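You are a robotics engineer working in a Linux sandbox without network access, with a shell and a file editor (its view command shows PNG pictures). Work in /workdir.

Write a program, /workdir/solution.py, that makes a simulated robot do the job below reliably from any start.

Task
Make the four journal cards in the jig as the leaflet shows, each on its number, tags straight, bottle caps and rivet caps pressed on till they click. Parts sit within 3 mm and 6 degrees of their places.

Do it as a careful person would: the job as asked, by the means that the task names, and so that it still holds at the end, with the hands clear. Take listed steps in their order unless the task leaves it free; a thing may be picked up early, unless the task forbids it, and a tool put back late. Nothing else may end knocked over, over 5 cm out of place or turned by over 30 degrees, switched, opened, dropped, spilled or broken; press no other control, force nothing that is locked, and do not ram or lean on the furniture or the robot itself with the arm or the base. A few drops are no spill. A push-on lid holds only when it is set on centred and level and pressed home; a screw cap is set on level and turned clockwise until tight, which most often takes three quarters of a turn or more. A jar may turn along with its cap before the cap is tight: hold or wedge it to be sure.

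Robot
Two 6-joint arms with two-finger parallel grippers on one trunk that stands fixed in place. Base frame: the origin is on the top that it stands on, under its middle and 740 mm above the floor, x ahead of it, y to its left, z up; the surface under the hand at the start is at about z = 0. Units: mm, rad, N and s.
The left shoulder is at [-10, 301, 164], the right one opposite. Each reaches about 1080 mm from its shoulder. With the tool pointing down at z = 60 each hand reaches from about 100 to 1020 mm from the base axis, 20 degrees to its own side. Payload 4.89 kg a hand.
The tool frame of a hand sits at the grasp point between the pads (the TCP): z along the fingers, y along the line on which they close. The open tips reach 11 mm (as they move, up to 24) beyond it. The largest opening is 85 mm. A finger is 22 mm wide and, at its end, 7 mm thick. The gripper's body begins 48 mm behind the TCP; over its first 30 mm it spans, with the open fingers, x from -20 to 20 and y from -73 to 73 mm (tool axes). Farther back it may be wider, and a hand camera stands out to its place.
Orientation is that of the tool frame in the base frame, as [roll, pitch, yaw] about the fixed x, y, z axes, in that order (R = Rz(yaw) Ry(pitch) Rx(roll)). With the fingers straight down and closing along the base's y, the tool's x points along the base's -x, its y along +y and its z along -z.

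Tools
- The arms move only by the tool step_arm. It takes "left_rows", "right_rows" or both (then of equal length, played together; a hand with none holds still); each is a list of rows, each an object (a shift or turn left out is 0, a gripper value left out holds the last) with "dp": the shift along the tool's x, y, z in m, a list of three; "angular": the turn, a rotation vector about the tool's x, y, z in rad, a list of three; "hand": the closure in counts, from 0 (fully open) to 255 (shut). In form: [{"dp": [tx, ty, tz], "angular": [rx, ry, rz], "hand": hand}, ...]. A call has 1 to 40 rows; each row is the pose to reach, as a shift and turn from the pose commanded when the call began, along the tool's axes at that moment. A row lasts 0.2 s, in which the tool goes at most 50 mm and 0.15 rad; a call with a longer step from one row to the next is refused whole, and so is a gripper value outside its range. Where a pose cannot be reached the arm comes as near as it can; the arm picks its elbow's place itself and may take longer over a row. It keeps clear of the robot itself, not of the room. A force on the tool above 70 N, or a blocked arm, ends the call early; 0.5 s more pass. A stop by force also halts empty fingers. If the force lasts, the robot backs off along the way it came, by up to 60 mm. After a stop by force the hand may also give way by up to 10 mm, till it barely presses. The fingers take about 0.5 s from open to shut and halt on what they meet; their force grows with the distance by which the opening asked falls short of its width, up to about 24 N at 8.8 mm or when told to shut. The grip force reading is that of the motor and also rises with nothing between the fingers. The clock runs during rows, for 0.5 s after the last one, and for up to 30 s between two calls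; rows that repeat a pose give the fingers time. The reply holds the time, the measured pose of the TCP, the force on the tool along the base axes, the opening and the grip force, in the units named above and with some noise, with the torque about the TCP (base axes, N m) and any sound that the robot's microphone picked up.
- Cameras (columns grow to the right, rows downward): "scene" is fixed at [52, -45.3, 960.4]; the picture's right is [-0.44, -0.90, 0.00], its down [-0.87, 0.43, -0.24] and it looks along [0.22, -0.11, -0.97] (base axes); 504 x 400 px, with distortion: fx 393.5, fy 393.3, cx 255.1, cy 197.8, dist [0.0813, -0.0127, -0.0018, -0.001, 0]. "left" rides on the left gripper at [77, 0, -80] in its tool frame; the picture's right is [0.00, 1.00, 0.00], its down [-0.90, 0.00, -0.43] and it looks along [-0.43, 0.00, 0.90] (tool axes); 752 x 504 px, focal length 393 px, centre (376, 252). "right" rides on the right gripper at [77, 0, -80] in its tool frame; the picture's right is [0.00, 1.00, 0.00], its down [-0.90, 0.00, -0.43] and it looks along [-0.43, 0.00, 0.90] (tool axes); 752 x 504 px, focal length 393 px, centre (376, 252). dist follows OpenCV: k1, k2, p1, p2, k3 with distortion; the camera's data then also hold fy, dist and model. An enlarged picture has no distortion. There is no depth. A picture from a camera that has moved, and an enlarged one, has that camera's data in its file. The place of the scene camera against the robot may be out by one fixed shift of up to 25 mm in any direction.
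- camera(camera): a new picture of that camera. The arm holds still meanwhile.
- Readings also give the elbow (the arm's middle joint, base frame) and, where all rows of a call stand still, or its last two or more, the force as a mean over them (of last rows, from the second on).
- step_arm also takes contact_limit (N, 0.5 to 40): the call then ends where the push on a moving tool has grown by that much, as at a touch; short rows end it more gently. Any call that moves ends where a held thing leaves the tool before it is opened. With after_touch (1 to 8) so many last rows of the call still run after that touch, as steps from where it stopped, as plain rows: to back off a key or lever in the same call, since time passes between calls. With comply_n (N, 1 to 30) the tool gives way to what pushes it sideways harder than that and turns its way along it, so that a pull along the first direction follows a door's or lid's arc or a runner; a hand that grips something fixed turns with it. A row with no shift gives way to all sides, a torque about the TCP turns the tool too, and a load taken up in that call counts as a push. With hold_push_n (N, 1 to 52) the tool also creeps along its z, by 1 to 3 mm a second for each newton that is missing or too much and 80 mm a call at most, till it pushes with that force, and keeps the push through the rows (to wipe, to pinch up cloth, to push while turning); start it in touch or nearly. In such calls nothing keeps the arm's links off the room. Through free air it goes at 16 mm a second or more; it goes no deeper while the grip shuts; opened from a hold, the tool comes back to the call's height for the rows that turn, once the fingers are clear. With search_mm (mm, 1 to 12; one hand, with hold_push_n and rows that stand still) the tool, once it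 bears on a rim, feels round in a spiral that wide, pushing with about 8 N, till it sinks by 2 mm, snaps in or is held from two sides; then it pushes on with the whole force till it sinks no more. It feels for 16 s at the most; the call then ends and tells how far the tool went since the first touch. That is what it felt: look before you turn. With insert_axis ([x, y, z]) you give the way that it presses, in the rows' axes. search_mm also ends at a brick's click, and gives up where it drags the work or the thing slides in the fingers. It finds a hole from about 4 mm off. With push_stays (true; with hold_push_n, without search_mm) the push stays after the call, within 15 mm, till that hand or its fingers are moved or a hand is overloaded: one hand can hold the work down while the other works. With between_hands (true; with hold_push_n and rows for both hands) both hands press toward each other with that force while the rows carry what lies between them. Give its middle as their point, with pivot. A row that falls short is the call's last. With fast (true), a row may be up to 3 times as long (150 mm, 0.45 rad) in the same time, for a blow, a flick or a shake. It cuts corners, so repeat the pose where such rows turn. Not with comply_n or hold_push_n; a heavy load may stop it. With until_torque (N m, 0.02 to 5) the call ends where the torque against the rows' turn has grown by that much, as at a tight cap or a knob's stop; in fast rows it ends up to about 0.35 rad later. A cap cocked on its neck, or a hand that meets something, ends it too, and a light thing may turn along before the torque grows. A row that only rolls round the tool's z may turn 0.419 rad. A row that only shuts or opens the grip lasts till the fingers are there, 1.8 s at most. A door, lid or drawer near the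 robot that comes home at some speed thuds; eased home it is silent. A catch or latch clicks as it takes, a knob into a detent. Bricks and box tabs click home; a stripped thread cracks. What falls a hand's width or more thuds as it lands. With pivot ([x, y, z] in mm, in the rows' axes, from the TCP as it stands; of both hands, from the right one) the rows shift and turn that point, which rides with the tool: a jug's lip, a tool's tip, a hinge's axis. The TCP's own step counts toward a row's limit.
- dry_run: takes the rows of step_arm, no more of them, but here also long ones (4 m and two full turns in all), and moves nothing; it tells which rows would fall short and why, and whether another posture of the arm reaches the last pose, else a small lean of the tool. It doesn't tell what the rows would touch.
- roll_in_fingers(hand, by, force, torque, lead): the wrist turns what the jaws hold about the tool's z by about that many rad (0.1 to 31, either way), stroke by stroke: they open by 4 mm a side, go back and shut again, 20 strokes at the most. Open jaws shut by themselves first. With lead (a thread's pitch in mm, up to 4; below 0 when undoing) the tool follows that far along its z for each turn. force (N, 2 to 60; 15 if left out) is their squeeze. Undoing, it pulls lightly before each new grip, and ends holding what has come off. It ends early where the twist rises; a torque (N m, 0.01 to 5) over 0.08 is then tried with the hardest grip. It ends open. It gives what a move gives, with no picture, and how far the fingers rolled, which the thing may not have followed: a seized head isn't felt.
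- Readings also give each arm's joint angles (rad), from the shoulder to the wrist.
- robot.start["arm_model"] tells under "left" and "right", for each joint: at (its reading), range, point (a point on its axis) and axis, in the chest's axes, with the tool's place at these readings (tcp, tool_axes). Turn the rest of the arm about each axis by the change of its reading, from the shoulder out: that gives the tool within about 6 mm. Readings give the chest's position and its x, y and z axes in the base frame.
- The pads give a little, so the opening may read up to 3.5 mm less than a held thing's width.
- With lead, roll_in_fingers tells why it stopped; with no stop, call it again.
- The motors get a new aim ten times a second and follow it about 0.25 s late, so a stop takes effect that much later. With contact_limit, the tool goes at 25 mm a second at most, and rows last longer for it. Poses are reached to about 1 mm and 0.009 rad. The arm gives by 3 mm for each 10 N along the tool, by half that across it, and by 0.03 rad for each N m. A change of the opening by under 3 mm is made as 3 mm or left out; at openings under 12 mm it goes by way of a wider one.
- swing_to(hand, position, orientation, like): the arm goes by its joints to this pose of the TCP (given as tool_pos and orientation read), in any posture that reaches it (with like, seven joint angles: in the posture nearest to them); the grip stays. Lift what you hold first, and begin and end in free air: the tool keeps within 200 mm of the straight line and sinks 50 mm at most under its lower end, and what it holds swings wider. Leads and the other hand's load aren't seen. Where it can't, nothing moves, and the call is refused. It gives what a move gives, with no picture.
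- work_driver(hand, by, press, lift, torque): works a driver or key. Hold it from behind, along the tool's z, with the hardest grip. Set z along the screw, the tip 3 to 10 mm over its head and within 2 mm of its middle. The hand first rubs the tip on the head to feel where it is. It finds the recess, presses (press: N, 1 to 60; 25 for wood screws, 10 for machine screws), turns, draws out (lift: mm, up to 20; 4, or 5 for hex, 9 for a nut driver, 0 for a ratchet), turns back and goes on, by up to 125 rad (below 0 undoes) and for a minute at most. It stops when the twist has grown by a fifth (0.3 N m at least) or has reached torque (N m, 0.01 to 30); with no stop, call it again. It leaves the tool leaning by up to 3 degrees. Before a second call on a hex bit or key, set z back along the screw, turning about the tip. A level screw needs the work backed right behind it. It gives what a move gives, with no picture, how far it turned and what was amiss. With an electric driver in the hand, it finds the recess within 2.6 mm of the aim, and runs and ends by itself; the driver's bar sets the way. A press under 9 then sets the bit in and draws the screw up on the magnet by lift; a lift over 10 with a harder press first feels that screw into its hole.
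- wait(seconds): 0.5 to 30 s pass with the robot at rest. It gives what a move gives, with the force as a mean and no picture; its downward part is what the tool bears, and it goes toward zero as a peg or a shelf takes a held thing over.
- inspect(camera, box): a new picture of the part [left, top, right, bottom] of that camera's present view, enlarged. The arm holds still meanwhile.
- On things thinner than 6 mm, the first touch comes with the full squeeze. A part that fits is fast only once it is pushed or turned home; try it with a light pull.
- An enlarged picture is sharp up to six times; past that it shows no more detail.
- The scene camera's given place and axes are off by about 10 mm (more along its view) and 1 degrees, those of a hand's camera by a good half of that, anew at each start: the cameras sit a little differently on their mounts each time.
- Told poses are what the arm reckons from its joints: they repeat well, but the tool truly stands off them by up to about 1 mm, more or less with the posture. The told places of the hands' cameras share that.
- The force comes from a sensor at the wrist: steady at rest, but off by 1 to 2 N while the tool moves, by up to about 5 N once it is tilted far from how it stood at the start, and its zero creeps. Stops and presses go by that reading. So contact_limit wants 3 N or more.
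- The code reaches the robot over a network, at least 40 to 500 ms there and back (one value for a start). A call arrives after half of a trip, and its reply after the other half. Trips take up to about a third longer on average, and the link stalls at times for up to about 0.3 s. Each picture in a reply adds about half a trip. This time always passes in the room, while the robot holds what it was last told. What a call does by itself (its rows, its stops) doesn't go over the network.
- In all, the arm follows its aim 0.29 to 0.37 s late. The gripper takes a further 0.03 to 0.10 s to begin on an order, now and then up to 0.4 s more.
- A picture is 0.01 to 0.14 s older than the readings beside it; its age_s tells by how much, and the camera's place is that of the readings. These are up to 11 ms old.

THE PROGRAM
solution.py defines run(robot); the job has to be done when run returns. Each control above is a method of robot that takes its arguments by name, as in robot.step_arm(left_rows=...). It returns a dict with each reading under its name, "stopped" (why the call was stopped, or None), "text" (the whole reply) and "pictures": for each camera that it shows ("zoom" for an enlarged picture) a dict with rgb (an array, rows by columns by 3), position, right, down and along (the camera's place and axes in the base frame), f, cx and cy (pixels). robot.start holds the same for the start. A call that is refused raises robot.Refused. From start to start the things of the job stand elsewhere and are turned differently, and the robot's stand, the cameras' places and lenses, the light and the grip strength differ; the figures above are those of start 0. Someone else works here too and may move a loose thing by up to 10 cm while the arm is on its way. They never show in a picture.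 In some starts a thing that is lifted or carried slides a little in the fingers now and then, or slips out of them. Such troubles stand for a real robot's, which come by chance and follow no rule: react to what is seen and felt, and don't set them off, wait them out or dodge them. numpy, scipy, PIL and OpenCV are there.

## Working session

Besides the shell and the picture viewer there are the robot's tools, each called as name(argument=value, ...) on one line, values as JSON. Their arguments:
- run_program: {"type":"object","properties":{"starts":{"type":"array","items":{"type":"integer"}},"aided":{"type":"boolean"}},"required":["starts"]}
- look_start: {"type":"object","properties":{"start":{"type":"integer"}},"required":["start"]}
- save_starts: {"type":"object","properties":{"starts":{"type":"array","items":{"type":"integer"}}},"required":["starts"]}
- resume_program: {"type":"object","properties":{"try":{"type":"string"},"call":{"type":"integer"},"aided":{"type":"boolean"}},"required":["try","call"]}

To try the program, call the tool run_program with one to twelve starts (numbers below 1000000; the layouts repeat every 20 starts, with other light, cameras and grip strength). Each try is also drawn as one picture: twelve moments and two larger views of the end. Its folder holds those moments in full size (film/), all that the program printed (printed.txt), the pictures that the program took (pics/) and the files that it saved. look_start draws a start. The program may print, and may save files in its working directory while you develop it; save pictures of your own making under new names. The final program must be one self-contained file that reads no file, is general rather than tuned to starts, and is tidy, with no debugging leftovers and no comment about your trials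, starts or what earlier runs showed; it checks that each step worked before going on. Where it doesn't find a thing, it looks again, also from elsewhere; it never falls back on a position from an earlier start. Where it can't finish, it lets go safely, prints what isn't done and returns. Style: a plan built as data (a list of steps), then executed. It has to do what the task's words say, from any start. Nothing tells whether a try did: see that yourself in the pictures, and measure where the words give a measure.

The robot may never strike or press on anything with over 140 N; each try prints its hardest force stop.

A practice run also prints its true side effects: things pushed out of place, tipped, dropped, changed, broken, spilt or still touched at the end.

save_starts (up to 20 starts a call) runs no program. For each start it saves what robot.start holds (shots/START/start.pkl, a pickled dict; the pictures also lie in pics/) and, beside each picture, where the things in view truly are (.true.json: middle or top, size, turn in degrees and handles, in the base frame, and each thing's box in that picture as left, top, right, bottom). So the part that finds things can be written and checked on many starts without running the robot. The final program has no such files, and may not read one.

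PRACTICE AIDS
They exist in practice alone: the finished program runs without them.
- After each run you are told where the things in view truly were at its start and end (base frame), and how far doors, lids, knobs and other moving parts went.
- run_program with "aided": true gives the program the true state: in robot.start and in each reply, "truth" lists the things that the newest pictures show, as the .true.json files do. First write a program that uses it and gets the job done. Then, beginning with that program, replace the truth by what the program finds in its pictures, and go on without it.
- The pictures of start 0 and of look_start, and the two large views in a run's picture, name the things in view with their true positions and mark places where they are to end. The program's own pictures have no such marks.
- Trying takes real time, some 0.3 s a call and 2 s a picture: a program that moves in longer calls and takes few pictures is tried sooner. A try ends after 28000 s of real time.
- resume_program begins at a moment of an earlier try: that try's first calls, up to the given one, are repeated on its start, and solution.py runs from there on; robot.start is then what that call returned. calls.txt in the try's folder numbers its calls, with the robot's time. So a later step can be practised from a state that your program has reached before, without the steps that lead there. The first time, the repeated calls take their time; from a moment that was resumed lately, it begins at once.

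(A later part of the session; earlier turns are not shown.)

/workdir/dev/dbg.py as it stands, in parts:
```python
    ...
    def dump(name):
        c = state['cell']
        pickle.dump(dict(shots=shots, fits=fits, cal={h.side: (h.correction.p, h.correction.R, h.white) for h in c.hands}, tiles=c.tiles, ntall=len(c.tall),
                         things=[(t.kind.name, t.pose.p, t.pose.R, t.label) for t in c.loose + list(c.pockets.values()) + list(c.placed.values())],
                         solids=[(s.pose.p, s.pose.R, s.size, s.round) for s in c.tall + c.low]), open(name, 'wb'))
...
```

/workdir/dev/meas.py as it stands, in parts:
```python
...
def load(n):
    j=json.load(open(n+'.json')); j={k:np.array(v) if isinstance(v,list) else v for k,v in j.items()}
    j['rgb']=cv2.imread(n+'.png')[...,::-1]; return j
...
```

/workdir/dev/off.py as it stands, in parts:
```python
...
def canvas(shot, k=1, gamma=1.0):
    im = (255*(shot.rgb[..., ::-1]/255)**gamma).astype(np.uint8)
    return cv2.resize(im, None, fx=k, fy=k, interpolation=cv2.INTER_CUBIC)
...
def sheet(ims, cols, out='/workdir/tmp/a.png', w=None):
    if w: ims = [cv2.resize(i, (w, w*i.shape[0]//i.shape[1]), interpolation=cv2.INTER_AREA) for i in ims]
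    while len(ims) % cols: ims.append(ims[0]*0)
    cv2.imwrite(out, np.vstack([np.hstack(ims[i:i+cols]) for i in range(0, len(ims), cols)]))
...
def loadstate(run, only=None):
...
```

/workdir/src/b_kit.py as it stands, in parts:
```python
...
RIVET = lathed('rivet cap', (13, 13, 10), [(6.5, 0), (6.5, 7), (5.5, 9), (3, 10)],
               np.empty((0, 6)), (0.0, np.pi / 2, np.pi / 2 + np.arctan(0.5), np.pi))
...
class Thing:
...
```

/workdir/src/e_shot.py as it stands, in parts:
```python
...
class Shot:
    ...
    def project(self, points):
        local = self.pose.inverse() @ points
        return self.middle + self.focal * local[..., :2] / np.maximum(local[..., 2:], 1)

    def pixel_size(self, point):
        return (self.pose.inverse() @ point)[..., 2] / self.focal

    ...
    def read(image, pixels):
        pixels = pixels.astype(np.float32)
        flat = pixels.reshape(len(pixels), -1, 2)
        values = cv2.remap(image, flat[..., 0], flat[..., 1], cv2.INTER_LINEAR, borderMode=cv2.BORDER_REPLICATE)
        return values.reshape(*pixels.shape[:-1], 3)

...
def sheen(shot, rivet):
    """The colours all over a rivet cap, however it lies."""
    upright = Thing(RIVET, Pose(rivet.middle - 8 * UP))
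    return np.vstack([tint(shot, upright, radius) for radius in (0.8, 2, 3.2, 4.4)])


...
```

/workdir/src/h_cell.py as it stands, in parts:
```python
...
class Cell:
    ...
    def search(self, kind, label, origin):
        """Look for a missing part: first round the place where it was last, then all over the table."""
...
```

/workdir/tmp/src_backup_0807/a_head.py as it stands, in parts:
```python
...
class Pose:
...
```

```bash
cd /workdir && cat src/i_work.py
```

```text
# ---------------------------------------------------------------- the steps

RELEASE = 7.0
NUDGES = [(0, 0), (0, 0), (0.8, 0), (-0.8, 0), (0, 0.8), (0, -0.8)]
PRESS_FORCES = (20, 28, 36)
ROUNDS = 20


@dataclass
class Step:
    """Put a part on the card with this number, or a card into its pocket."""
    kind: Kind
    number: int
    place: Pose             # in the frame of the card or pocket
    after: Kind = None      # what has to be on that card already
    label: object = None
    review: bool = False    # whether it has been done before, and is only made good if need be

    def __str__(self):
        return f'card {self.number}' if self.kind is CARD else f'{self.kind.name} on card {self.number}'

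    @property
    def key(self):
        return self.kind, self.number


def card_step(number, review=False):
    return Step(CARD, number, Pose.flat(0, 0, POCKET.height), label=number, review=review)


class Fitter:
    """Carries out steps in a surveyed cell."""

    def __init__(self, cell):
        self.cell, self.planner = cell, Planner(cell)
        self.last_seen = {}

    def base(self, step):
        return self.cell.pockets[step.number] if step.kind is CARD else self.cell.placed[CARD, step.number]

    def seat(self, step):
        return self.base(step).pose @ step.place

    def perform(self, step):
        """Do a step, trying again after mishaps; gives None or the reason why it is not done."""
        placed, review, reason = self.cell.placed, step.review, 'it could not be brought into a good hold'
        finish = {CAP: self.press, RIVET: self.press, TAG: self.straighten}.get(step.kind, lambda step: None)
        for _ in range(ROUNDS):
            for kind in (CARD, step.after) if step.after else ():
                if (kind, step.number) not in placed:
                    return f'the {kind.name} under it is missing'
            try:
                if step.key not in placed:
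                    self.advance(step)
                elif review:
                    self.confirm(step)
                if step.key in placed:
                    return finish(step)
            except Missing as trouble:
                return str(trouble)
            except Trouble as trouble:
                reason = str(trouble)
                at_card = step.after and np.hypot(*(self.cell.active.pose.p - self.seat(step).p)[:2]) < 50
                self.free_hand(step)
                if at_card:
                    self.perform(card_step(step.number, review=True))
        return reason

    def advance(self, step):
        """Bring a part for a step to its seat or, failing that, to where it can be taken better."""
        part = self.find(step)
        grasp = self.approach(step, part)
        if self.seated(step, part):
            self.cell.loose.remove(part)
            self.cell.placed[step.key] = part
        elif grasp.haul is not None:
            self.drag(part, grasp)
        else:
            self.take(part, grasp)
            if grasp.goal is None:
                self.lay_down(grasp.hand, step)
            else:
                self.put(grasp.hand, step, grasp.goal)

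    def free_hand(self, step):
        """After a mishap: lay a held part down, note where a dropped one fell, and lift the fingers."""
        hand = self.cell.active
        for _ in range(3):
            with suppress(Trouble):
                if hand.load:
                    hand.check_grip()
                    self.lay_down(hand, step)
        if hand.load:
            part = self.let_go(hand)
            self.last_seen[part.kind, part.label] = part.pose.p
            self.cell.phantoms = []
        with suppress(Trouble):
            hand.rise()

    # ---- taking

    def find(self, step):
        """The nearest part for a step; one that has gone astray is looked for first."""
        seat, sort = self.seat(step).p, (step.kind, step.label)
        matches = [part for part in self.cell.loose if (part.kind, part.label) == sort]
        if not matches or sort in self.last_seen:
            try:
                return self.cell.search(*sort, self.last_seen.pop(sort, seat))
            except Missing:
                if not matches:
                    raise
        return min(matches, key=lambda part: (part.put_off, np.linalg.norm(part.pose.p - seat)))

    def lose(self, part):
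        self.cell.loose = [other for other in self.cell.loose if other is not part]
        self.last_seen[part.kind, part.label] = part.pose.p
        self.cell.phantoms.append(part.pose.p)
        raise Trouble(f'the {part} is not where it was')

    def approach(self, step, part):
        """Hover over a part, ready to take it, and see exactly how it lies; gives the grasp."""
        cell, way = self.cell, HANDLING[part.kind]
        if part.rough and not cell.examine(part):
            self.lose(part)
        for _ in range(3):
            if self.seated(step, part):
                return None
            before, grasp = part.pose, self.planner.choose(part, self.seat(step))
            self.planner.tried.append(part.pose @ grasp.hold.tool)
            shots = cell.view_twice(grasp.hand, part, self.planner.tried[-1], (way.width + way.play) * (grasp.haul is None))
            if not cell.locate(part, shots) or part.label != step.label:
                self.lose(part)
            if np.dot(part.pose.apart(before), [1, 30]) < 4:
                return grasp
            self.planner.tried.pop()
        raise Trouble(f'the {part} looks different each time')

    def pinch(self, hand, part, hold):
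        """Come down over a part with open fingers and close them on it."""
        way, tool = HANDLING[part.kind], part.pose @ hold.tool
        above, opening = tool.shifted(3 * UP), way.width + way.play
        hand.settle(above.shifted(-(part.kind.height + 3) * tool.R[:, 2]))
        if hand.feel([above, tool.shifted(-4 * UP) if hold.grounded else tool], 4):
            if hand.pose.p[2] - tool.p[2] > 2.2:
                raise Trouble(f'the fingers met something on their way to the {part}')
            hand.play([hand.aim.shifted((tip_reach(way.width) - tip_reach(opening) - 0.4) * UP)] * 2)
        hand.grip(way.width - way.squeeze)
        if not -3 < hand.gap - way.width < 2:
            hand.grip(opening)
            raise Trouble(f'the fingers did not close squarely on the {part}')

    def take(self, part, grasp):
        hand = grasp.hand
        self.pinch(hand, part, grasp.hold)
        self.cell.loose.remove(part)
        hand.load, hand.hold = part, replace(grasp.hold, tool=part.pose.inverse() @ hand.pose)
        hand.rise()

    def drag(self, part, grasp):
        """Press lightly on a part with the shut fingertips and slide it along."""
        hand, tool = grasp.hand, part.pose @ grasp.hold.tool
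        part.rough, slope = True, PAD_WIDTH / 2 * np.sin(part.pose.tilt)
        hand.settle(tool.shifted((4 + slope) * UP))
        if not hand.feel([tool.shifted(-(5 + slope) * UP)], 4) or abs(hand.pose.p[2] - tool.p[2]) > 2.5 + slope:
            raise Trouble(f'the fingertips did not come down on the {part}')
        start = hand.aim.shifted(-1.8 * UP)
        hand.play([start] * 2)
        if tool.tilt > np.pi - 20 * DEG:
            hand.play(line(start, start.shifted(grasp.haul), 3.2), hold_push_n=5)
        else:
            hand.play(line(start, start.shifted(grasp.haul), 4), contact_limit=12)
        part.pose = part.pose.shifted(at_height(hand.pose.p - start.p, 0))
        hand.rise()

    # ---- putting

    def gauge(self, hand, shot):
        """Measure how the part sits in the fingers; gives how far over its seat the fingertips will stop it."""
        part, way, expected = hand.load, HANDLING[hand.load.kind], hand.carried
        trials = []
        for rank, slack in enumerate((LEVEL,) if part.kind is RIVET else (LEVEL, TILTED, LOOSE)):
            part.pose = expected
            trials.append((fit(part, [shot], slack, 5 if slack is LOOSE else 2.5) - 0.09 * rank, part.pose))
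        share, part.pose = max(trials, key=lambda trial: trial[0])
        if share > 0.35:
            hand.hold.tool = part.pose.inverse() @ hand.pose
        slid = np.linalg.norm((hand.pose.R.T @ (part.pose.p - expected.p))[::2])
        stop = tips_below(hand.pose, way.width, part.pose.p[2]) - way.room
        if share < 0.35 or part.pose.tilt > 10 * DEG or stop > way.lead - 0.7 or part.kind is RIVET and slid > 2:
            raise Trouble(f'the {part} sits askew in the fingers')
        return stop

    def lower(self, hand, tool, lead, end):
        """Come straight down to a height over a pose, or till something is felt; gives the height reached."""
        hand.settle(tool.shifted((lead + 3) * UP))
        hand.feel([tool.shifted(end * UP)], 4.5, 0.8)
        return hand.pose.p[2] - tool.p[2]

    def let_go(self, hand):
        part, hand.load = hand.load, None
        part.pose = hand.carried
        hand.grip(HANDLING[part.kind].width + RELEASE)
        return part

    def lay_down(self, hand, step):
        """Set the held part down on a free spot, to be taken afresh."""
        tool = self.planner.landing(hand, self.seat(step))
        self.cell.travel(hand, hovering(tool))
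        if self.lower(hand, tool, 12, -6) > 10:
            self.planner.blocked.append(tool.p)
            raise Trouble(f'there is no room to lay the {hand.load} down')
        part = self.let_go(hand)
        part.rough, part.put_off = True, -1
        self.cell.loose.append(part)
        hand.rise()

    def put(self, hand, step, goal):
        """Set the held part on its seat; a cap is let go just above where it would begin to click."""
        cell, way, base = self.cell, HANDLING[step.kind], self.base(step)
        shots = cell.view_twice(hand, base, self.seat(step) @ goal @ hand.hold.tool)
        if cell.pin_down(base, shots) < 0.25:
            raise Trouble(f'the {base} cannot be made out')
        shot = shots[-1]
        for offset in NUDGES:
            engaged = max(way.engaged, self.gauge(hand, shot) + 0.5)
            held = hand.carried
            hold = hand.hold.tool if step.kind is CARD else Pose.flat(*held.p, held.yaw).inverse() @ hand.pose
            tool = (self.seat(step) @ goal @ hold).shifted([*offset, 0])
            hand.heard = ''
            if self.lower(hand, tool, way.lead, way.loose + 0.6 if way.loose else -1.5) < engaged:
                break
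            hand.rise()
            shot = hand.shoot(frame(hand.load, hand.carried))
        else:
            raise Trouble(f'the {hand.load} does not go down into its place')
        part = cell.placed[step.key] = self.let_go(hand)
        part.pose = (self.seat(step) @ goal).shifted(way.loose * UP)
        if not self.glance(hand, step):
            self.confirm(step)

    # ---- checking and finishing

    def seated(self, step, part, within=4.0):
        """Whether a part sits on its seat; a tag on its post may still have to be turned straight."""
        off = self.seat(step).inverse() @ part.pose
        pin = np.array([TAG_HOLE * (part.kind is TAG), 0, 0])
        return (np.hypot(*(off @ pin - pin)[:2]) < within and abs(off.p[2] - HANDLING[part.kind].loose / 2) < 2.2
                and abs(off.yaw) < {CARD: 4, TAG: 30}.get(part.kind, 360) * DEG and off.tilt < 6 * DEG)

    def glance(self, hand, step):
        """Lift the fingers off a part; tells whether it plainly sits on its seat."""
        part = self.cell.placed[step.key]
        hand.rise()
        return fit(part, [hand.shoot(frame(part))], LEVEL, 2, self.cell.cover(part)) > 0.55 and self.seated(step, part, 1.8)

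    def confirm(self, step):
        """Look at a placed part from two sides; if it is off its seat, it counts as loose again."""
        cell, part = self.cell, self.cell.placed[step.key]
        found = cell.examine(part)
        if found and self.seated(step, part):
            return
        del cell.placed[step.key]
        if not found:
            self.lose(part)
        cell.loose.append(part)
        part.put_off = -1
        raise Trouble(f'the {part} did not settle in its place')

    def straighten(self, step):
        """Turn a tag about its post till it lies straight; gives None once it does."""
        cell, part, way = self.cell, self.cell.placed[step.key], HANDLING[TAG]
        post = Pose.flat(TAG_HOLE, 0, 0)
        for tolerance in (3, 3.5, 4, 5):
            skew = wrap(self.seat(step).yaw - part.pose.yaw)
            if abs(skew) < tolerance * DEG:
                return None
            grasp = self.planner.best(part, [Place(self.seat(step))], np.inf, True)
            if grasp.hand is None:
                break
            hand = grasp.hand
            cell.travel(hand, hovering(part.pose @ grasp.hold.tool), way.width + way.play)
            self.pinch(hand, part, grasp.hold)
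            swing = part.pose @ post @ spun(skew) @ (part.pose @ post).inverse()
            hand.play(line(hand.aim, swing @ hand.aim, 1) + [swing @ hand.aim] * 2)
            hand.grip(way.width + RELEASE)
            part.pose = swing @ part.pose
            if not self.glance(hand, step):
                self.confirm(step)
        return 'it is not straight'

    def press(self, step):
        """Press a cap home with the shut fingertips; gives None once it has clicked."""
        cell, part = self.cell, self.cell.placed[step.key]
        clicked = 'snap' in cell.active.heard
        hand, tool = self.planner.presser(part, self.seat(step))
        for force in PRESS_FORCES:
            hand.heard = ''
            cell.travel(hand, hovering(tool), 0)
            hand.settle(tool.shifted(5 * UP), 0.8)
            hand.feel([tool.shifted(-(3 + force / 2) * UP)], force)
            hand.rise()
            if clicked or 'snap' in hand.heard:
                part.pose, hand.heard = Pose(self.seat(step).p, part.pose.R), ''
                return None
        return 'it did not click'


NUMBERS = (8, 5, 3, 9)
COLOURS = ('yellow', 'white', 'orange', 'pink')
TAG_PLACE = Pose.flat(TAG_POST[0] - TAG_HOLE, TAG_POST[1], 3)
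PLAN = [
    *(card_step(n) for n in NUMBERS),
    *(Step(DAISY, n, Pose.flat(*DAISY_POST, 3), CARD, colour) for n, colour in zip(NUMBERS, COLOURS)),
    *(Step(CAP, n, Pose.flat(*DAISY_POST, 6), DAISY) for n in NUMBERS),
    *(Step(TAG, n, TAG_PLACE, CARD) for n in NUMBERS),
    *(Step(RIVET, n, Pose.flat(*TAG_POST, 6), TAG) for n in NUMBERS),
    *(step for n in NUMBERS for step in (card_step(n, review=True), Step(TAG, n, TAG_PLACE, CARD, review=True)))]


def run(robot):
    cell = Cell(robot)
    try:
        cell.survey()
        fitter = Fitter(cell)
        faults = {str(step): fitter.perform(step) for step in PLAN}
    except Trouble as trouble:
        faults = {'all four cards': str(trouble)}
    with suppress(Trouble):
        cell.park(cell.active)
    for step, fault in faults.items():
        if fault:
            print(f'Not done: {step} ({fault}).')
    if not any(faults.values()):
        print('All four cards are made.')
```

```bash
cd /workdir && cat dev/off.py dev/t_l.py dev/t_h.py dev/crop.py dev/f.sh dev/ed.py; ls runs | tail -30; ls runs/033_start14
```

```text
import glob, json, pickle, sys, time
exec(''.join(open(f).read() for f in sorted(glob.glob('/workdir/src/*.py'))))
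np.set_printoptions(precision=2, suppress=True, linewidth=200)
class FakeRobot:
    def __init__(s, k=0): s.start = pickle.load(open(f'/workdir/shots/{k%40}/start.pkl', 'rb'))
def loadshot(name, gap=85, hand=None, correction=None):
    name = name.replace('.png', '')
    j = json.load(open(name+'.json')); j['rgb'] = cv2.imread(name+'.png')[..., ::-1]
    hand = hand or Hand(FakeRobot(), 'left'); hand.gap = gap
    if correction is not None: hand.correction = correction
    s = Shot(j, hand, []); s.blockers = hand.blockers(s.told @ CAMERA_MOUNT.inverse()); return s
def canvas(shot, k=1, gamma=1.0):
    im = (255*(shot.rgb[..., ::-1]/255)**gamma).astype(np.uint8)
    return cv2.resize(im, None, fx=k, fy=k, interpolation=cv2.INTER_CUBIC)
def dots(im, shot, P, col=(0, 255, 0), k=1, r=1):
    for u, v in (shot.project(np.reshape(P, (-1, 3)))+.5)*k-.5: cv2.circle(im, (int(round(u)), int(round(v))), r, col, -1)
def draw(im, shot, thing, col=(0, 255, 0), k=1, r=0):
    P = thing.pose @ shot.outline(thing.kind, thing.pose)[:, :3]; ok = shot.shows(P)
    dots(im, shot, P[ok], col, k, r); dots(im, shot, P[~ok], (0, 0, 255), k, r)
def sheet(ims, cols, out='/workdir/tmp/a.png', w=None):
    if w: ims = [cv2.resize(i, (w, w*i.shape[0]//i.shape[1]), interpolation=cv2.INTER_AREA) for i in ims]
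    while len(ims) % cols: ims.append(ims[0]*0)
    cv2.imwrite(out, np.vstack([np.hstack(ims[i:i+cols]) for i in range(0, len(ims), cols)]))
CAL0 = nudge(np.array([-0.61, -1.56, -8.94, 0.00336, 0.00439, 0.00723]))
def loadstate(run, only=None):
    st = pickle.load(open(f'/workdir/runs/{run}/state.pkl', 'rb'))
    hands = {s: Hand(FakeRobot(int(run.split('start')[1])), s) for s in ('left', 'right')}
    for s, h in hands.items(): h.correction = Pose(*st['cal'][s][:2]); h.white = st['cal'][s][2]; h.gap = 85
    shots = []
    files = sorted(glob.glob(f'/workdir/runs/{run}/pics/*_zoom.png'), key=lambda f: int(f.split('/')[-1].split('_')[0]))
    st['files'] = files
    for k, d in enumerate(st['shots']):
        if only is not None and k not in only: shots.append(None); continue
        if d['rgb'] is None: d['rgb'] = cv2.imread(files[k])[..., ::-1]
        p, R = d['told']; h = hands[d['side']]; h.gap = d.get('gap', 85)
        s = Shot(dict(rgb=d['rgb'], position=p, right=R[:, 0], down=R[:, 1], along=R[:, 2], f=d['f'], cx=d['middle'][0]+.5, cy=d['middle'][1]+.5), h, [])
        s.blockers = h.blockers(s.told @ CAMERA_MOUNT.inverse()); shots.append(s)
    return st, hands, shots
def drawsolid(im, s, so, col=(255, 0, 255), k=1):
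    p, R, size, _ = so; P = Pose(p, R); h = np.array(size, float)/2
    if max(size) > 1000: return
    c = loop([(h[0], h[1]), (-h[0], h[1]), (-h[0], -h[1]), (h[0], -h[1])], size[2], 4)[:, :3]
    dots(im, s, P @ c, col, k, 0)
KINDS = {k.name: k for k in (CARD, TAG, DAISY, CAP, RIVET, POCKET)}
def loadcell(k, path=None):
    st = pickle.load(open(path or f"/workdir/runs/{'019' if k < 12 else '020'}_start{k}/survey.pkl", 'rb'))
    cell = Cell(FakeRobot(k))
    solids = [Solid(Pose(p, R), size, r) for p, R, size, r in st['solids']]
    cell.tall, cell.low, cell.tiles = solids[:st['ntall']], solids[st['ntall']:], st['tiles']
    if path is None: cell.tall = (list(MAST) if isinstance(MAST, (list, tuple)) else [MAST]) + cell.tall[1:]
    if path is None: cell.tall[-1].pose.p[1] += 80
    for n, p, R, label in st['things']:
        t = Thing(KINDS[n], Pose(p, R), label)
        if n == 'rivet cap' and path is None: t.pose.p[2] = max(s.pose.p[2]+s.size[2] for s in cell.low if s.size[0] > 100 and (np.abs(s.pose.inverse() @ p)[:2] < np.array(s.size[:2])/2).all())
        if n == 'pocket': cell.pockets[label] = t
        else: cell.loose.append(t)
    for h in cell.hands:
        h.aligned = True; h.aim = h.pose = h.home; h.angles = h.arm.joints(h.home)
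    return cell
def show(g, part):
    if g.hand is None: return None
    t = part.pose @ g.hold.tool
    return f"{g.cost:.1f} {g.hand.side} lean {180-t.tilt/DEG:.0f} cam {'up' if t.R[2,0]>0 else 'down'} yaw {t.yaw/DEG:.0f} grip {purchase(HANDLING[part.kind], g.hold.tool) if part.kind is RIVET else 0:.1f} depth {-tips_below(t, HANDLING[part.kind].width, part.pose.p[2]):.1f} {'direct' if g.goal else 'HAUL %s' % g.haul if g.haul is not None else 'RELAY %d>%d' % (g.hold.before/DEG, g.hold.after/DEG)}"
def fixcell(cell, k):
    l = cell.tall[len(MAST)+1]; l.size = (l.size[0], 424, l.size[2])
    cell.tall[len(MAST)].pose.p[1] -= WALL_GAP
    b = cell.tall[len(MAST)+2]; b.pose.p[0] = 726 + b.size[0]/2
    for p in cell.loose:
        if HANDLING[p.kind].stand: cell.stands.append((p.kind, p.pose))
    for kk, x, y in ((4,273,-435),(13,287,-638),(15,225,-402),(17,244,-420),(19,249,-427)):
        cell.loose = [p for p in cell.loose if not (kk == k and p.kind is RIVET and np.hypot(p.pose.p[0]-x, p.pose.p[1]-y) < 5)]
    if k == 15: cell.loose.append(Thing(RIVET, Pose.flat(612,-435,0)))
    for p in cell.loose:
        if k == 7 and np.hypot(p.pose.p[0]-445, p.pose.p[1]+522) < 5: p.pose.p[1] = -525
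        for kk, x, y in ((2,431,-503),(19,511,-418)):
            if kk == k and np.hypot(p.pose.p[0]-x, p.pose.p[1]-y) < 5: p.pose = p.pose @ RIVET.stance(np.pi)
exec(open('/workdir/dev/off.py').read())
import re
run = sys.argv[1]
lines = [l for l in open(f'/workdir/runs/{run}/log.txt') if 'locate' in l and (len(sys.argv) < 3 or sys.argv[2] in l)]
cell = loadcell(int(run.split('start')[1]), f'/workdir/runs/{run}/survey.pkl')
for l in lines:
    idx = eval(re.search(r'shots (\[.*?\])', l).group(1)); was = np.array(re.search(r'was \[(.*?)\]', l).group(1).split(), float)
    kind = next(k for n, k in KINDS.items() if n in l.split('[')[1])
    st, hands, shots = loadstate(run, idx)
    part = Thing(kind, Pose(was)); part.pose = Pose(at_height(was, 0)) if was[2] < 11 and kind is RIVET else part.pose
    cell.loose = [part]
    old = fit; rs = []
    def spy(*a): r = old(*a); rs.append(round(float(r), 2)); return r
    fit = spy; t = time.time(); ok = cell.locate(part, [shots[i] for i in idx]); fit = old
    print(idx, ok, part.pose.p, part.pose.R[:, 2], sorted(rs)[::-1][:3], len(rs), f'{time.time()-t:.1f}s', '| before', l[l.index('locate')+7:][:75])
exec(open('/workdir/dev/off.py').read())
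cell = loadcell(3, '/workdir/runs/029_start3/survey.pkl')
st, hands, shots = loadstate('029_start3', [44, 45])
for p in cell.loose:
    if HANDLING[p.kind].stand: cell.stands.append((p.kind, p.pose))
f = Fitter(cell)
for step in PLAN[:3]:
    part = f.find(step); cell.loose.remove(part); part.pose = f.seat(step); cell.placed[step.key] = part
step = PLAN[3]; part = f.find(step); part.pose = Pose.flat(232, -123, 22, -97*DEG)
print(cell.locate(part, shots[44:46]), part.pose.p, part.pose.R[:, 2])
t = time.time(); g = f.planner.choose(part, f.seat(step)); print(show(g, part), time.time()-t)
print([(round(c,1), w.round()) for c, w in f.planner.outlets(part)])
# crop.py RUN:shot:x,y,z:half ...
exec(open('/workdir/dev/off.py').read())
ims=[]
for a in sys.argv[1:]:
    run,k,p,h=a.split(':'); k=int(k); st,hands,shots=loadstate(run,[k]); s=shots[k]; p=np.array(eval(p),float)
    u,v=s.project(p); r=float(h)/s.pixel_size(p); M=np.array([[200/r,0,200-200/r*u],[0,200/r,200-200/r*v]])
    im=cv2.warpAffine(canvas(s),M,(400,400),flags=cv2.INTER_CUBIC); cv2.putText(im,f'{run[-2:]}:{k}',(8,28),0,0.8,(0,255,255),2); ims.append(im)
sheet(ims,4)
f () 
{ 
    grep -v "pinched" runs/$1/log.txt | sed 's/  */ /g; s/TRUE [a-z ]*/T/; s/rivet cap/rivet/; s/shares/sh/' | awk -v a=$2 -v b=$3 '{n=substr($1,2)+0} n>=a && n<=b' | cut -c1-${4:-175}
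}
def sub(path, old, new):
    path='/workdir/'+path; s=open(path).read(); assert old in s, (path, old); open(path,'w').write(s.replace(old,new,1))
def between(path, a, b, new):
    path='/workdir/'+path; s=open(path).read(); i=s.index(a); j=s.index(b,i) if b else len(s); open(path,'w').write(s[:i]+new+s[j:])
027_start10
027_start15
027_start19
027_start2
027_start3
027_start4
027_start6
027_start7
028_start2
029_start10
029_start12
029_start13
029_start15
029_start16
029_start19
029_start3
029_start4
029_start6
029_start7
030_start4
031_start15
032_start15
033_start0
033_start1
033_start11
033_start14
033_start17
033_start5
033_start8
033_start9
calls.txt
film
film.png
log.txt
pics
printed.txt
solution.py
state.pkl
survey.pkl
```

View /workdir/start0/pics/000_scene.png

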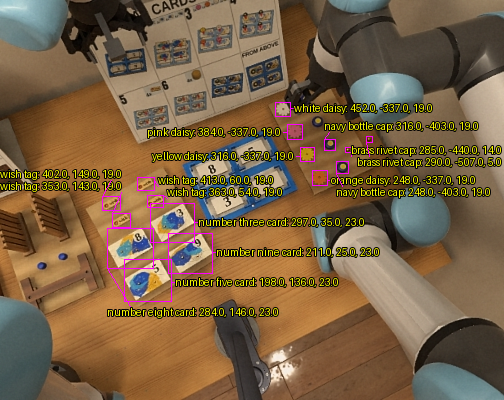

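```bash
cd /workdir && . dev/f.sh; f 033_start14 500 640 210 | head -70
```

```text
[500 1097s] feel 4 False settled [0.41 0.05 0.41] 3 end [-0.49 -0.35 -0.09] z 38.5 F [ 0.4 -1. -0.1]
[506 1106s] base card 5 [ 381.57 -514.34 20. ] yaw -90.2 tilt 0.0 moved [0.18 0.85 0. ] share 0.97 shots [160, 161]
[506 1106s] gauge d_tool [-0.46 0.83 0. ] rot [-0. 0. -0.1] sh [0.84, 0.84, 0.83] shot 161 carried [ 365.5 -538.39 60.01] yaw -89.8 tilt 0.1 T[365.0, -538.0, 61.0] yaw -90.0 tilt 0
[509 1113s] feel 4.5 True settled [ 0.15 -0.28 -0.59] 2 end [ 0.25 -0.08 4.21] z 47.2 F [ 1.1 -0.8 1. ]
[512 1116s] seated True [0.34 0.31 0. ] yaw -0.5 tilt 0.0 share 0.95 shot 162 T[367.0, -537.0, 25.0] yaw -91.0 tilt 0
[512 1116s] == tag on card 3 
[512 1116s] choose right cost 11.5 lean 18 cam down yaw -92 depth -4.0 direct [ 436.43 -254.89 17. ] cpu 0.6
[516 1122s] locate True tag [ 437.19 -255.05 17. ] yaw -91.9 tilt 0.0 was [ 436.43 -254.89 17. ] sh [0.92, 0.92] 2 shots [163, 164] T[437.0, -255.0, 19.0] yaw -92.0 tilt 0
[518 1127s] feel 4 False settled [0.19 0.18 0.79] 1 end [ 0.23 -0.07 0.69] z 40.1 F [ 0.1 -0.6 0.5]
[524 1136s] base card 3 [ 289.57 -404.8 20. ] yaw -90.0 tilt 0.0 moved [-0.2 -0.13 0. ] share 0.96 shots [165, 166]
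[524 1136s] gauge d_tool [-0.57 -0.15 0.19] rot [ 2.33 -0.66 -0.25] sh [0.79, 0.89, 0.87] shot 166 carried [ 274.57 -438.54 58.99] yaw -90.5 tilt 2.4 T[275.0, -439.0, 61.0] yaw -90.0 tilt 2
[526 1136s] INJECTED drop of tag at [274.3, -431.3, 70.3] 
[526 1136s] !! TROUBLE Dropped the tag is not in the fingers | gap 14.0 at [ 274.3 -431.3 70.3]
[526 1136s] !! TROUBLE Dropped the tag is not in the fingers | gap 14.0 at [ 274.3 -431.3 70.3]
[526 1136s] !! TROUBLE Dropped the tag is not in the fingers | gap 14.0 at [ 274.3 -431.3 70.3]
[526 1136s] !! TROUBLE Dropped the tag is not in the fingers | gap 14.0 at [ 274.3 -431.3 70.3]
[528 1144s] == card 3 review
[530 1149s] LANDED wish tag [275.0, -438.0, 25.0] yaw -90.0 tilt 3 [23.0, 28.0]
[532 1156s] locate True card 3 [ 289.58 -404.97 20. ] yaw -90.0 tilt 0.0 was [ 289.57 -404.8 20. ] sh [0.93, 0.93] 2 shots [167, 168] T[290.0, -405.0, 26.0] yaw -90.0 tilt 0
[532 1156s] seated True [ 1.39 0.32 -0. ] yaw -0.2 tilt 0.0 share 0.93 shot 168 T[290.0, -405.0, 26.0] yaw -90.0 tilt 0
[534 1164s] search found tag [ 274.72 -437.19 23. ] yaw -90.6 tilt 0.0 T[275.0, -438.0, 25.0] yaw -90.0 tilt 3 shot 169
[538 1173s] locate True tag [ 274.6 -438.13 23. ] yaw -91.1 tilt 0.0 was [ 274.72 -437.19 23. ] sh [0.81, 0.81, 0.78] 10 shots [170, 171] T[275.0, -438.0, 25.0] yaw -90.0 tilt 3
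[538 1173s] seated False [10.17 0.04 -0. ] yaw -1.1 tilt 0.0 share 0.27 shot 171 T[275.0, -438.0, 25.0] yaw -90.0 tilt 3
[538 1173s] choose right cost 9.0 lean 18 cam down yaw -5 depth 2.8 HAUL [-60. 0. 0.] [ 274.6 -438.13 23. ] cpu 8.3
[542 1188s] locate True tag [ 276.08 -438.29 25. ] yaw -91.5 tilt 0.0 was [ 274.6 -438.13 23. ] sh [0.77, 0.77, 0.77] 10 shots [172, 173] T[275.0, -438.0, 25.0] yaw -90.0 tilt 3
[542 1188s] seated False [10.33 1.52 2. ] yaw -1.5 tilt 0.0 share 0.23 shot 173 T[275.0, -438.0, 25.0] yaw -90.0 tilt 3
[544 1193s] feel 4 True settled [-0.05 0.12 -0.53] 1 end [0.25 0.22 3.87] z 53.1 F [ 0.9 -0.5 0.4]
[546 1199s] right hand out of reach, approached as far as the arm can: row 19 (row 19: the arm would meet the robot's body; short by 1.0 mm and 0.0 rad)
[548 1203s] dragged [-60. 0. 0.] to [ 212.83 -438.77 25. ]
[552 1218s] locate False tag [ 212.83 -438.77 25. ] yaw -91.5 tilt 0.0 was [ 212.83 -438.77 25. ] sh [0.55, 0.55, 0.54] 88 shots [174, 175] T[269.0, -438.0, 25.0] yaw -92.0 tilt 3
[552 1218s] !! TROUBLE Trouble the tag is not where it was | gap 85.0 at [ 282.1 -439.1 159.7]
[552 1218s] == card 3 review
[556 1249s] locate True card 3 [ 288.72 -404.84 20. ] yaw -90.0 tilt 0.0 was [ 289.58 -404.97 20. ] sh [0.68, 0.68, 0.41] 10 shots [176, 177] T[289.0, -405.0, 26.0] yaw -90.0 tilt 0
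[556 1249s] seated True [ 1.26 -0.53 -0. ] yaw -0.2 tilt 0.0 share 0.37 shot 177 T[289.0, -405.0, 26.0] yaw -90.0 tilt 0
[558 1253s] search found tag [ 269.49 -438.14 23. ] yaw -91.3 tilt 0.0 T[269.0, -438.0, 25.0] yaw -92.0 tilt 3 shot 178
[562 1262s] locate True tag [ 269.65 -438.3 25. ] yaw -92.3 tilt 0.0 was [ 269.49 -438.14 23. ] sh [0.84, 0.84, 0.82] 10 shots [179, 180] T[269.0, -438.0, 25.0] yaw -92.0 tilt 3
[562 1262s] seated False [10.47 -4.06 2. ] yaw -2.2 tilt 0.0 share 0.21 shot 180 T[269.0, -438.0, 25.0] yaw -92.0 tilt 3
[562 1262s] choose left cost 5.9 lean 6 cam down yaw 88 depth -2.6 direct [ 269.65 -438.3 25. ] cpu 0.2
[568 1280s] locate True tag [ 268.96 -435.95 25. ] yaw -92.7 tilt 0.0 was [ 269.65 -438.3 25. ] sh [0.79, 0.79, 0.78] 10 shots [181, 182] T[269.0, -438.0, 25.0] yaw -92.0 tilt 3
[568 1280s] seated False [ 8.12 -4.74 2. ] yaw -2.7 tilt 0.0 share 0.31 shot 182 T[269.0, -438.0, 25.0] yaw -92.0 tilt 3
[574 1291s] feel 4 False settled [-0.6 -0.19 -0.58] 5 end [-0.17 -0.27 0.19] z 47.8 F [ 0.2 -0.9 -1.1]
[576 1296s] !! TROUBLE Trouble the fingers did not close squarely on the tag | gap 27.6 at [ 271.7 -428.2 51.5]
[577 1298s] == card 3 review
[581 1311s] locate True card 3 [ 288.93 -403.86 20. ] yaw -89.8 tilt 0.0 was [ 288.72 -404.84 20. ] sh [0.71, 0.71, 0.36] 10 shots [183, 184] T[289.0, -405.0, 26.0] yaw -90.0 tilt 0
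[581 1311s] seated True [ 0.27 -0.32 0. ] yaw -0.0 tilt 0.0 share 0.08 shot 184 T[289.0, -405.0, 26.0] yaw -90.0 tilt 0
[581 1311s] seated False [ 9.03 -5.07 2. ] yaw -2.9 tilt 0.0 share 0.08 shot 184 T[269.0, -438.0, 26.0] yaw -91.0 tilt 3
[581 1311s] choose left cost 5.1 lean 6 cam up yaw -93 depth -2.6 direct [ 268.96 -435.95 25. ] cpu 0.2
[585 1322s] locate True tag [ 269.21 -437.41 23. ] yaw -91.5 tilt 0.0 was [ 268.96 -435.95 25. ] sh [0.87, 0.87, 0.82] 4 shots [185, 186] T[269.0, -438.0, 26.0] yaw -91.0 tilt 3
[585 1322s] seated False [10.49 -4.83 -0. ] yaw -1.6 tilt 0.0 share 0.87 shot 186 T[269.0, -438.0, 26.0] yaw -91.0 tilt 3
[588 1329s] feel 4 True settled [0.16 0.06 0.12] 2 end [ 0.78 -0.42 1.99] z 47.6 F [ 0. -0.1 0.9]
[591 1335s] !! TROUBLE Trouble the fingers did not close squarely on the tag | gap 28.0 at [ 271. -429.1 50.7]
[592 1336s] == card 3 review
[596 1346s] locate True card 3 [ 289.38 -403.72 20. ] yaw -89.5 tilt 0.0 was [ 288.93 -403.86 20. ] sh [0.69, 0.69, 0.37] 10 shots [187, 188] T[289.0, -405.0, 26.0] yaw -90.0 tilt 0
[596 1346s] seated True [ 0.14 0.13 -0. ] yaw 0.3 tilt 0.0 share 0.11 shot 188 T[289.0, -405.0, 26.0] yaw -90.0 tilt 0
[596 1346s] seated False [10.51 -5.48 -0. ] yaw -2.0 tilt 0.0 share 0.11 shot 188 T[269.0, -438.0, 25.0] yaw -92.0 tilt 3
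[596 1346s] choose left cost 5.2 lean 15 cam down yaw 69 depth 3.2 HAUL [-30. 0. 0.] [ 269.21 -437.41 23. ] cpu 13.6
[600 1365s] locate True tag [ 269.22 -436.05 25. ] yaw -92.9 tilt 0.0 was [ 269.21 -437.41 23. ] sh [0.9, 0.9, 0.81] 4 shots [189, 190] T[269.0, -438.0, 25.0] yaw -92.0 tilt 3
[600 1365s] seated False [ 9.15 -5.46 2. ] yaw -3.4 tilt 0.0 share 0.9 shot 190 T[269.0, -438.0, 25.0] yaw -92.0 tilt 3
[605 1374s] feel 4 True settled [ 0.18 -0.34 -0.21] 4 end [-0.02 -0.04 3.69] z 52.6 F [ 0.8 -0.3 0.7]
[609 1382s] dragged [-30. 0. 0.] to [ 237.29 -436.99 25. ]
[615 1400s] locate False tag [ 237.29 -436.99 25. ] yaw -92.9 tilt 0.0 was [ 237.29 -436.99 25. ] sh [0.52, 0.52, 0.52] 113 shots [191, 192] T[269.0, -437.0, 25.0] yaw -86.0 tilt 3
[615 1400s] !! TROUBLE Trouble the tag is not where it was | gap 85.0 at [ 269.7 -436.4 172.7]
[615 1400s] == card 3 review
[619 1430s] locate True card 3 [ 289.67 -404.95 20. ] yaw -89.8 tilt 0.0 was [ 289.38 -403.72 20. ] sh [0.66, 0.66, 0.41] 10 shots [193, 194] T[289.0, -405.0, 26.0] yaw -90.0 tilt 0
[619 1430s] seated True [ 1.37 0.41 -0. ] yaw 0.0 tilt 0.0 share 0.28 shot 194 T[289.0, -405.0, 26.0] yaw -90.0 tilt 0
[621 1434s] search found tag [ 269.68 -437.07 23. ] yaw -84.8 tilt 0.0 T[269.0, -437.0, 25.0] yaw -86.0 tilt 3 shot 195
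[625 1443s] locate True tag [ 269.87 -436.99 25. ] yaw -86.0 tilt 0.0 was [ 269.68 -437.07 23. ] sh [0.83, 0.83, 0.77] 10 shots [196, 197] T[269.0, -437.0, 25.0] yaw -86.0 tilt 3
[625 1443s] seated False [ 8.97 -4.9 2. ] yaw 3.8 tilt 0.0 share 0.2 shot 197 T[269.0, -437.0, 25.0] yaw -86.0 tilt 3
[625 1443s] choose left cost 7.6 lean 6 cam down yaw 94 depth -2.6 direct [ 269.87 -436.99 25. ] cpu 0.2
[630 1460s] locate True tag [ 269.08 -434.81 25. ] yaw -86.2 tilt 0.0 was [ 269.87 -436.99 25. ] sh [0.84, 0.84, 0.79] 10 shots [198, 199] T[269.0, -437.0, 25.0] yaw -86.0 tilt 3
```

```bash
cd /workdir && python dev/crop.py 033_start14:171:275,-438,25:45 033_start14:180:269,-438,25:45 033_start14:182:269,-438,25:45 033_start14:186:269,-438,25:45 && sed -n 570,578p runs/033_start14/calls.txt | cut -c1-600
```

```text
570 1284.9 s step_arm
571 1286.5 s step_arm
572 1287.8 s step_arm
573 1289.1 s step_arm
574 1291.4 s step_arm
575 1293.4 s step_arm
576 1296.0 s step_arm
577 1297.9 s step_arm
578 1303.6 s step_arm
```

View /workdir/tmp/a.png

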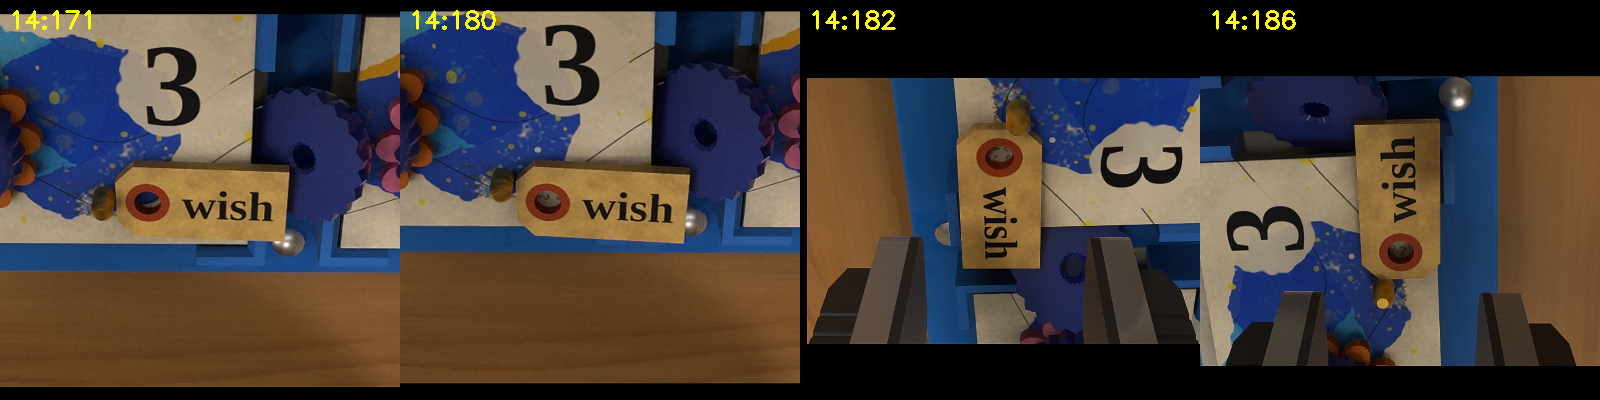

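```bash
cd /workdir && for r in runs/02[0-9]_* runs/03[0-2]_*; do [ -f $r/log.txt ] && grep -q "TROUBLE.*not in the fingers\|askew" $r/log.txt && { echo "$r $(grep -c INJECTED $r/log.txt)"; grep "not in the fingers\|askew\|search found" $r/log.txt | sed 's/  */ /g' | uniq -f2 | cut -c1-170 | head -4; }; done 2>/dev/null | head -70; echo; grep -h LANDED runs/033_*/log.txt | sed 's/.*LANDED//' | sort | cut -c1-90 | head -90
```

```text
runs/021_start19 0
[92 190s] search found card 8 [335.76 148.68 12. ] yaw -92.5 tilt 0.0 TRUE number eight card [338.0, 146.0, 23.0] yaw -93.0 tilt 0 shot 42
[131 260s] search found card 8 [339.47 148.68 12. ] yaw -92.5 tilt 0.0 TRUE number eight card [338.0, 146.0, 23.0] yaw -93.0 tilt 0 shot 61
[167 322s] search found card 8 [338.08 148.05 12. ] yaw -93.0 tilt 0.0 TRUE number eight card [338.0, 146.0, 23.0] yaw -93.0 tilt 0 shot 79
[202 388s] search found card 8 [337.42 148.39 22. ] yaw -92.6 tilt 0.0 TRUE number eight card [338.0, 146.0, 23.0] yaw -93.0 tilt 0 shot 96
runs/028_start2 0
[230 431s] !! TROUBLE Trouble the bottle cap sits askew in the fingers | gap 29.2 at [379.3 -84. 80.6]
[530 1022s] search found rivet cap [197.44 -29.31 2. ] yaw 1.2 tilt 0.0 TRUE brass rivet cap [366.0, -115.0, 31.0] yaw -18.0 tilt 0 shot 139
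[617 1237s] search found rivet cap [ 593.5 -400.68 2. ] yaw -0.3 tilt 0.0 TRUE brass rivet cap [366.0, -115.0, 31.0] yaw -18.0 tilt 0 shot 168
[638 1300s] search found rivet cap [ 571.73 -399.56 2. ] yaw 3.2 tilt 0.0 TRUE brass rivet cap [366.0, -115.0, 31.0] yaw -18.0 tilt 0 shot 175
runs/029_start10 0
[294 587s] !! TROUBLE Trouble the bottle cap sits askew in the fingers | gap 29.3 at [ 289.6 -384.1 81.4]
runs/029_start12 0
[236 411s] !! TROUBLE Trouble the bottle cap sits askew in the fingers | gap 29.7 at [379. -83.1 81.9]
runs/029_start13 0
[265 496s] !! TROUBLE Trouble the bottle cap sits askew in the fingers | gap 28.3 at [ 381.1 -493.9 80.7]
[298 561s] !! TROUBLE Trouble the bottle cap sits askew in the fingers | gap 28.0 at [ 381. -493.7 82.2]
[347 657s] !! TROUBLE Trouble the bottle cap sits askew in the fingers | gap 29.1 at [ 288.6 -384.4 80.9]
[479 911s] !! TROUBLE Trouble the tag sits askew in the fingers | gap 17.9 at [ 274.5 -536.1 81.6]
runs/029_start15 0
[151 259s] !! TROUBLE Trouble the daisy yellow sits askew in the fingers | gap 36.3 at [381.7 -85. 82.7]
runs/029_start16 0
[284 560s] !! TROUBLE Trouble the bottle cap sits askew in the fingers | gap 29.0 at [289.8 -83.7 81.2]
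runs/029_start3 0
[135 249s] !! TROUBLE Dropped the card 9 is not in the fingers | gap 51.2 at [ 253.7 -156.7 97.3]
[138 254s] search found card 9 [ 232.22 -123.61 22. ] yaw -97.5 tilt 0.0 TRUE number nine card [234.0, -125.0, 18.0] yaw -98.0 tilt 28 shot 43
[292 539s] !! TROUBLE Trouble the bottle cap sits askew in the fingers | gap 28.4 at [ 380.6 -192.6 80.9]
runs/029_start4 0
[252 411s] !! TROUBLE Dropped the bottle cap is not in the fingers | gap 24.8 at [ 398.2 -339.5 97.3]
[255 417s] search found bottle cap [ 391.28 -381.65 2. ] yaw 0.5 tilt 0.0 TRUE navy bottle cap [276.0, -418.0, 19.0] yaw -94.0 tilt 0 shot 73
[316 514s] !! TROUBLE Trouble the bottle cap sits askew in the fingers | gap 29.2 at [ 288.1 -193.4 81.2]
runs/032_start15 0
[418 640s] !! TROUBLE Dropped the rivet cap is not in the fingers | gap 4.3 at [ 226.3 -209.8 82.5]
[421 646s] search found rivet cap [ 223.05 -223.36 2. ] yaw 0.7 tilt 0.0 TRUE brass rivet cap [223.0, -222.0, 7.0] yaw 162.0 tilt 90 shot 110
[621 1219s] search found rivet cap [139.88 102.29 22. ] yaw 2.2 tilt 0.0 TRUE brass rivet cap [134.0, 126.0, 5.0] yaw 39.0 tilt 0 shot 185
[627 1238s] search found rivet cap [136.11 126.8 2. ] yaw 0.6 tilt 0.0 TRUE brass rivet cap [134.0, 126.0, 5.0] yaw 39.0 tilt 0 shot 188

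 brass rivet cap [251.0, -602.0, 14.0] yaw 6.0 tilt 180 [9.0, 19.0]
 brass rivet cap [439.0, -663.0, 5.0] yaw -106.0 tilt 0 [0.0, 10.0]
 navy bottle cap [170.0, -252.0, 4.0] yaw 75.0 tilt 180 [0.0, 8.0]
 navy bottle cap [280.0, -475.0, 30.0] yaw -92.0 tilt 6 [24.0, 36.0]
 navy bottle cap [286.0, -463.0, 23.0] yaw 34.0 tilt 138 [6.0, 40.0]
 navy bottle cap [332.0, -358.0, 13.0] yaw -90.0 tilt 0 [9.0, 17.0]
 navy bottle cap [332.0, -517.0, 16.0] yaw -92.0 tilt 0 [12.0, 20.0]
 navy bottle cap [336.0, -395.0, 16.0] yaw -87.0 tilt 180 [12.0, 20.0]
 number eight card [366.0, -173.0, 22.0] yaw -89.0 tilt 10 [9.0, 35.0]
 number eight card [381.0, -305.0, 26.0] yaw -90.0 tilt 0 [20.0, 31.0]
 number eight card [382.0, -287.0, 28.0] yaw -90.0 tilt 4 [20.0, 36.0]
 number eight card [382.0, -42.0, 29.0] yaw -89.0 tilt 4 [20.0, 38.0]
 number five card [292.0, -189.0, 24.0] yaw -92.0 tilt 4 [16.0, 33.0]
 number five card [381.0, -214.0, 26.0] yaw -90.0 tilt 0 [20.0, 31.0]
 number nine card [307.0, -366.0, 33.0] yaw -91.0 tilt 0 [28.0, 39.0]
 number nine card [311.0, -125.0, 32.0] yaw -90.0 tilt 12 [21.0, 43.0]
 number nine card [334.0, -415.0, 30.0] yaw -90.0 tilt 0 [25.0, 36.0]
 number three card [289.0, -340.0, 30.0] yaw -85.0 tilt 0 [25.0, 36.0]
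 number three card [289.0, -404.0, 26.0] yaw -90.0 tilt 0 [20.0, 31.0]
 number three card [290.0, -404.0, 26.0] yaw -90.0 tilt 0 [20.0, 31.0]
 number three card [295.0, -336.0, 30.0] yaw -90.0 tilt 5 [20.0, 39.0]
 number three card [298.0, -350.0, 30.0] yaw -90.0 tilt 0 [25.0, 36.0]
 orange daisy [208.0, -618.0, 9.0] yaw -80.0 tilt 26 [-2.0, 21.0]
 orange daisy [288.0, -84.0, 65.0] yaw -90.0 tilt 19 [57.0, 73.0]
 orange daisy [289.0, -84.0, 25.0] yaw -89.0 tilt 0 [23.0, 26.0]
 orange daisy [356.0, -449.0, 26.0] yaw -46.0 tilt 0 [25.0, 28.0]
 pink daisy [312.0, -655.0, 17.0] yaw -106.0 tilt 22 [6.0, 29.0]
 pink daisy [316.0, -330.0, 19.0] yaw -95.0 tilt 0 [17.0, 20.0]
 white daisy [381.0, -495.0, 25.0] yaw -89.0 tilt 0 [23.0, 26.0]
 white daisy [381.0, -495.0, 25.0] yaw -91.0 tilt 0 [23.0, 26.0]
 white daisy [387.0, -394.0, 33.0] yaw -91.0 tilt 27 [23.0, 43.0]
 white daisy [446.0, -610.0, 11.0] yaw -22.0 tilt 0 [9.0, 12.0]
 wish tag [275.0, -438.0, 25.0] yaw -90.0 tilt 3 [23.0, 28.0]
 wish tag [279.0, -230.0, 9.0] yaw -55.0 tilt 23 [-1.0, 18.0]
 wish tag [340.0, -90.0, 14.0] yaw -102.0 tilt 180 [12.0, 15.0]
 wish tag [345.0, -511.0, 2.0] yaw -78.0 tilt 0 [0.0, 3.0]
 wish tag [364.0, -237.0, 25.0] yaw -99.0 tilt 0 [23.0, 26.0]
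 wish tag [365.0, -328.0, 25.0] yaw -92.0 tilt 0 [23.0, 26.0]
 wish tag [366.0, -296.0, 12.0] yaw -91.0 tilt 5 [9.0, 15.0]
 wish tag [367.0, -151.0, 26.0] yaw -87.0 tilt 8 [23.0, 29.0]
 wish tag [387.0, -335.0, 10.0] yaw -82.0 tilt 27 [0.0, 21.0]
 wish tag [395.0, 127.0, 11.0] yaw -81.0 tilt 0 [9.0, 12.0]
 wish tag [433.0, -67.0, 19.0] yaw -94.0 tilt 0 [17.0, 20.0]
 yellow daisy [297.0, -296.0, 9.0] yaw 52.0 tilt 156 [-3.0, 21.0]
 yellow daisy [381.0, -85.0, 25.0] yaw -91.0 tilt 0 [23.0, 26.0]
 yellow daisy [391.0, -309.0, 25.0] yaw -89.0 tilt 0 [23.0, 26.0]
 yellow daisy [396.0, -430.0, 25.0] yaw -93.0 tilt 2 [23.0, 28.0]
```

```bash
cd /workdir && cat > dev/t_riv.py <<'EOF'
exec(open('/workdir/dev/off.py').read())
import re
rows=[]; ims=[]
for run in sorted(glob.glob('/workdir/runs/0[23][9123]_start*')):
    run=run.split('/')[-1]
    if run[:3] in ('021','022','023','039'): continue
    try: lines=[l for l in open(f'/workdir/runs/{run}/log.txt') if 'locate True rivet' in l][:40]
    except FileNotFoundError: continue
    if not lines: continue
    idxs=[eval(re.search(r'shots (\[.*?\])', l).group(1)) for l in lines]
    st,hands,shots=loadstate(run,set(sum(idxs,[])))
    for l,idx in zip(lines,idxs):
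        p=np.array(re.search(r'rivet cap \[(.*?)\]', l).group(1).split(), float)
        c=[f for f in st['fits'] if f[0]=='rivet cap' and f[1]==idx and np.linalg.norm(f[3]-p)<0.02]
        if not c: continue
        t=Thing(RIVET,Pose(c[-1][3],c[-1][4]))
        rows.append((run,idx,t.pose,c[-1][5],[sheen(shots[i],t) for i in idx], [(lambda s: cv2.warpAffine(canvas(s),(lambda uv,r: np.array([[50/r,0,50-50/r*uv[0]],[0,50/r,50-50/r*uv[1]]]))(s.project(t.middle),12/s.pixel_size(t.middle)),(100,100),flags=cv2.INTER_CUBIC))(shots[i]) for i in idx]))
pickle.dump([(r,i,P.p,P.R,s,sh,im) for r,i,P,s,sh,im in rows],open('/workdir/tmp/riv.pkl','wb')); print(len(rows))
EOF
time python dev/t_riv.py; cat > dev/t_riv2.py <<'EOF'
exec(open('/workdir/dev/off.py').read())
rows=pickle.load(open('/workdir/tmp/riv.pkl','rb'))
def frac(c): return np.mean(c[:,1]-c[:,2]>0.37*c[:,0])
rows.sort(key=lambda r: min(frac(c) for c in r[5]))
ims=[]
for r in rows[:72]:
    im=np.hstack((r[6]*2)[:2]); cv2.putText(im,f'{frac(r[5][0]):.2f} {frac(r[5][-1]):.2f} s{r[4]:.2f}',(2,12),0,0.45,(0,255,255),1); cv2.putText(im,f'{r[0][1:3]}_{r[0][9:]}:{r[1][0]} t{np.degrees(np.arccos(np.clip(r[3][2,2],-1,1))):.0f}',(2,96),0,0.4,(255,255,255),1); ims.append(im)
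sheet(ims,8)
EOF
python dev/t_riv2.py
```

```text
241
real	0m16.306s
user	0m14.575s
sys	0m1.693s
```

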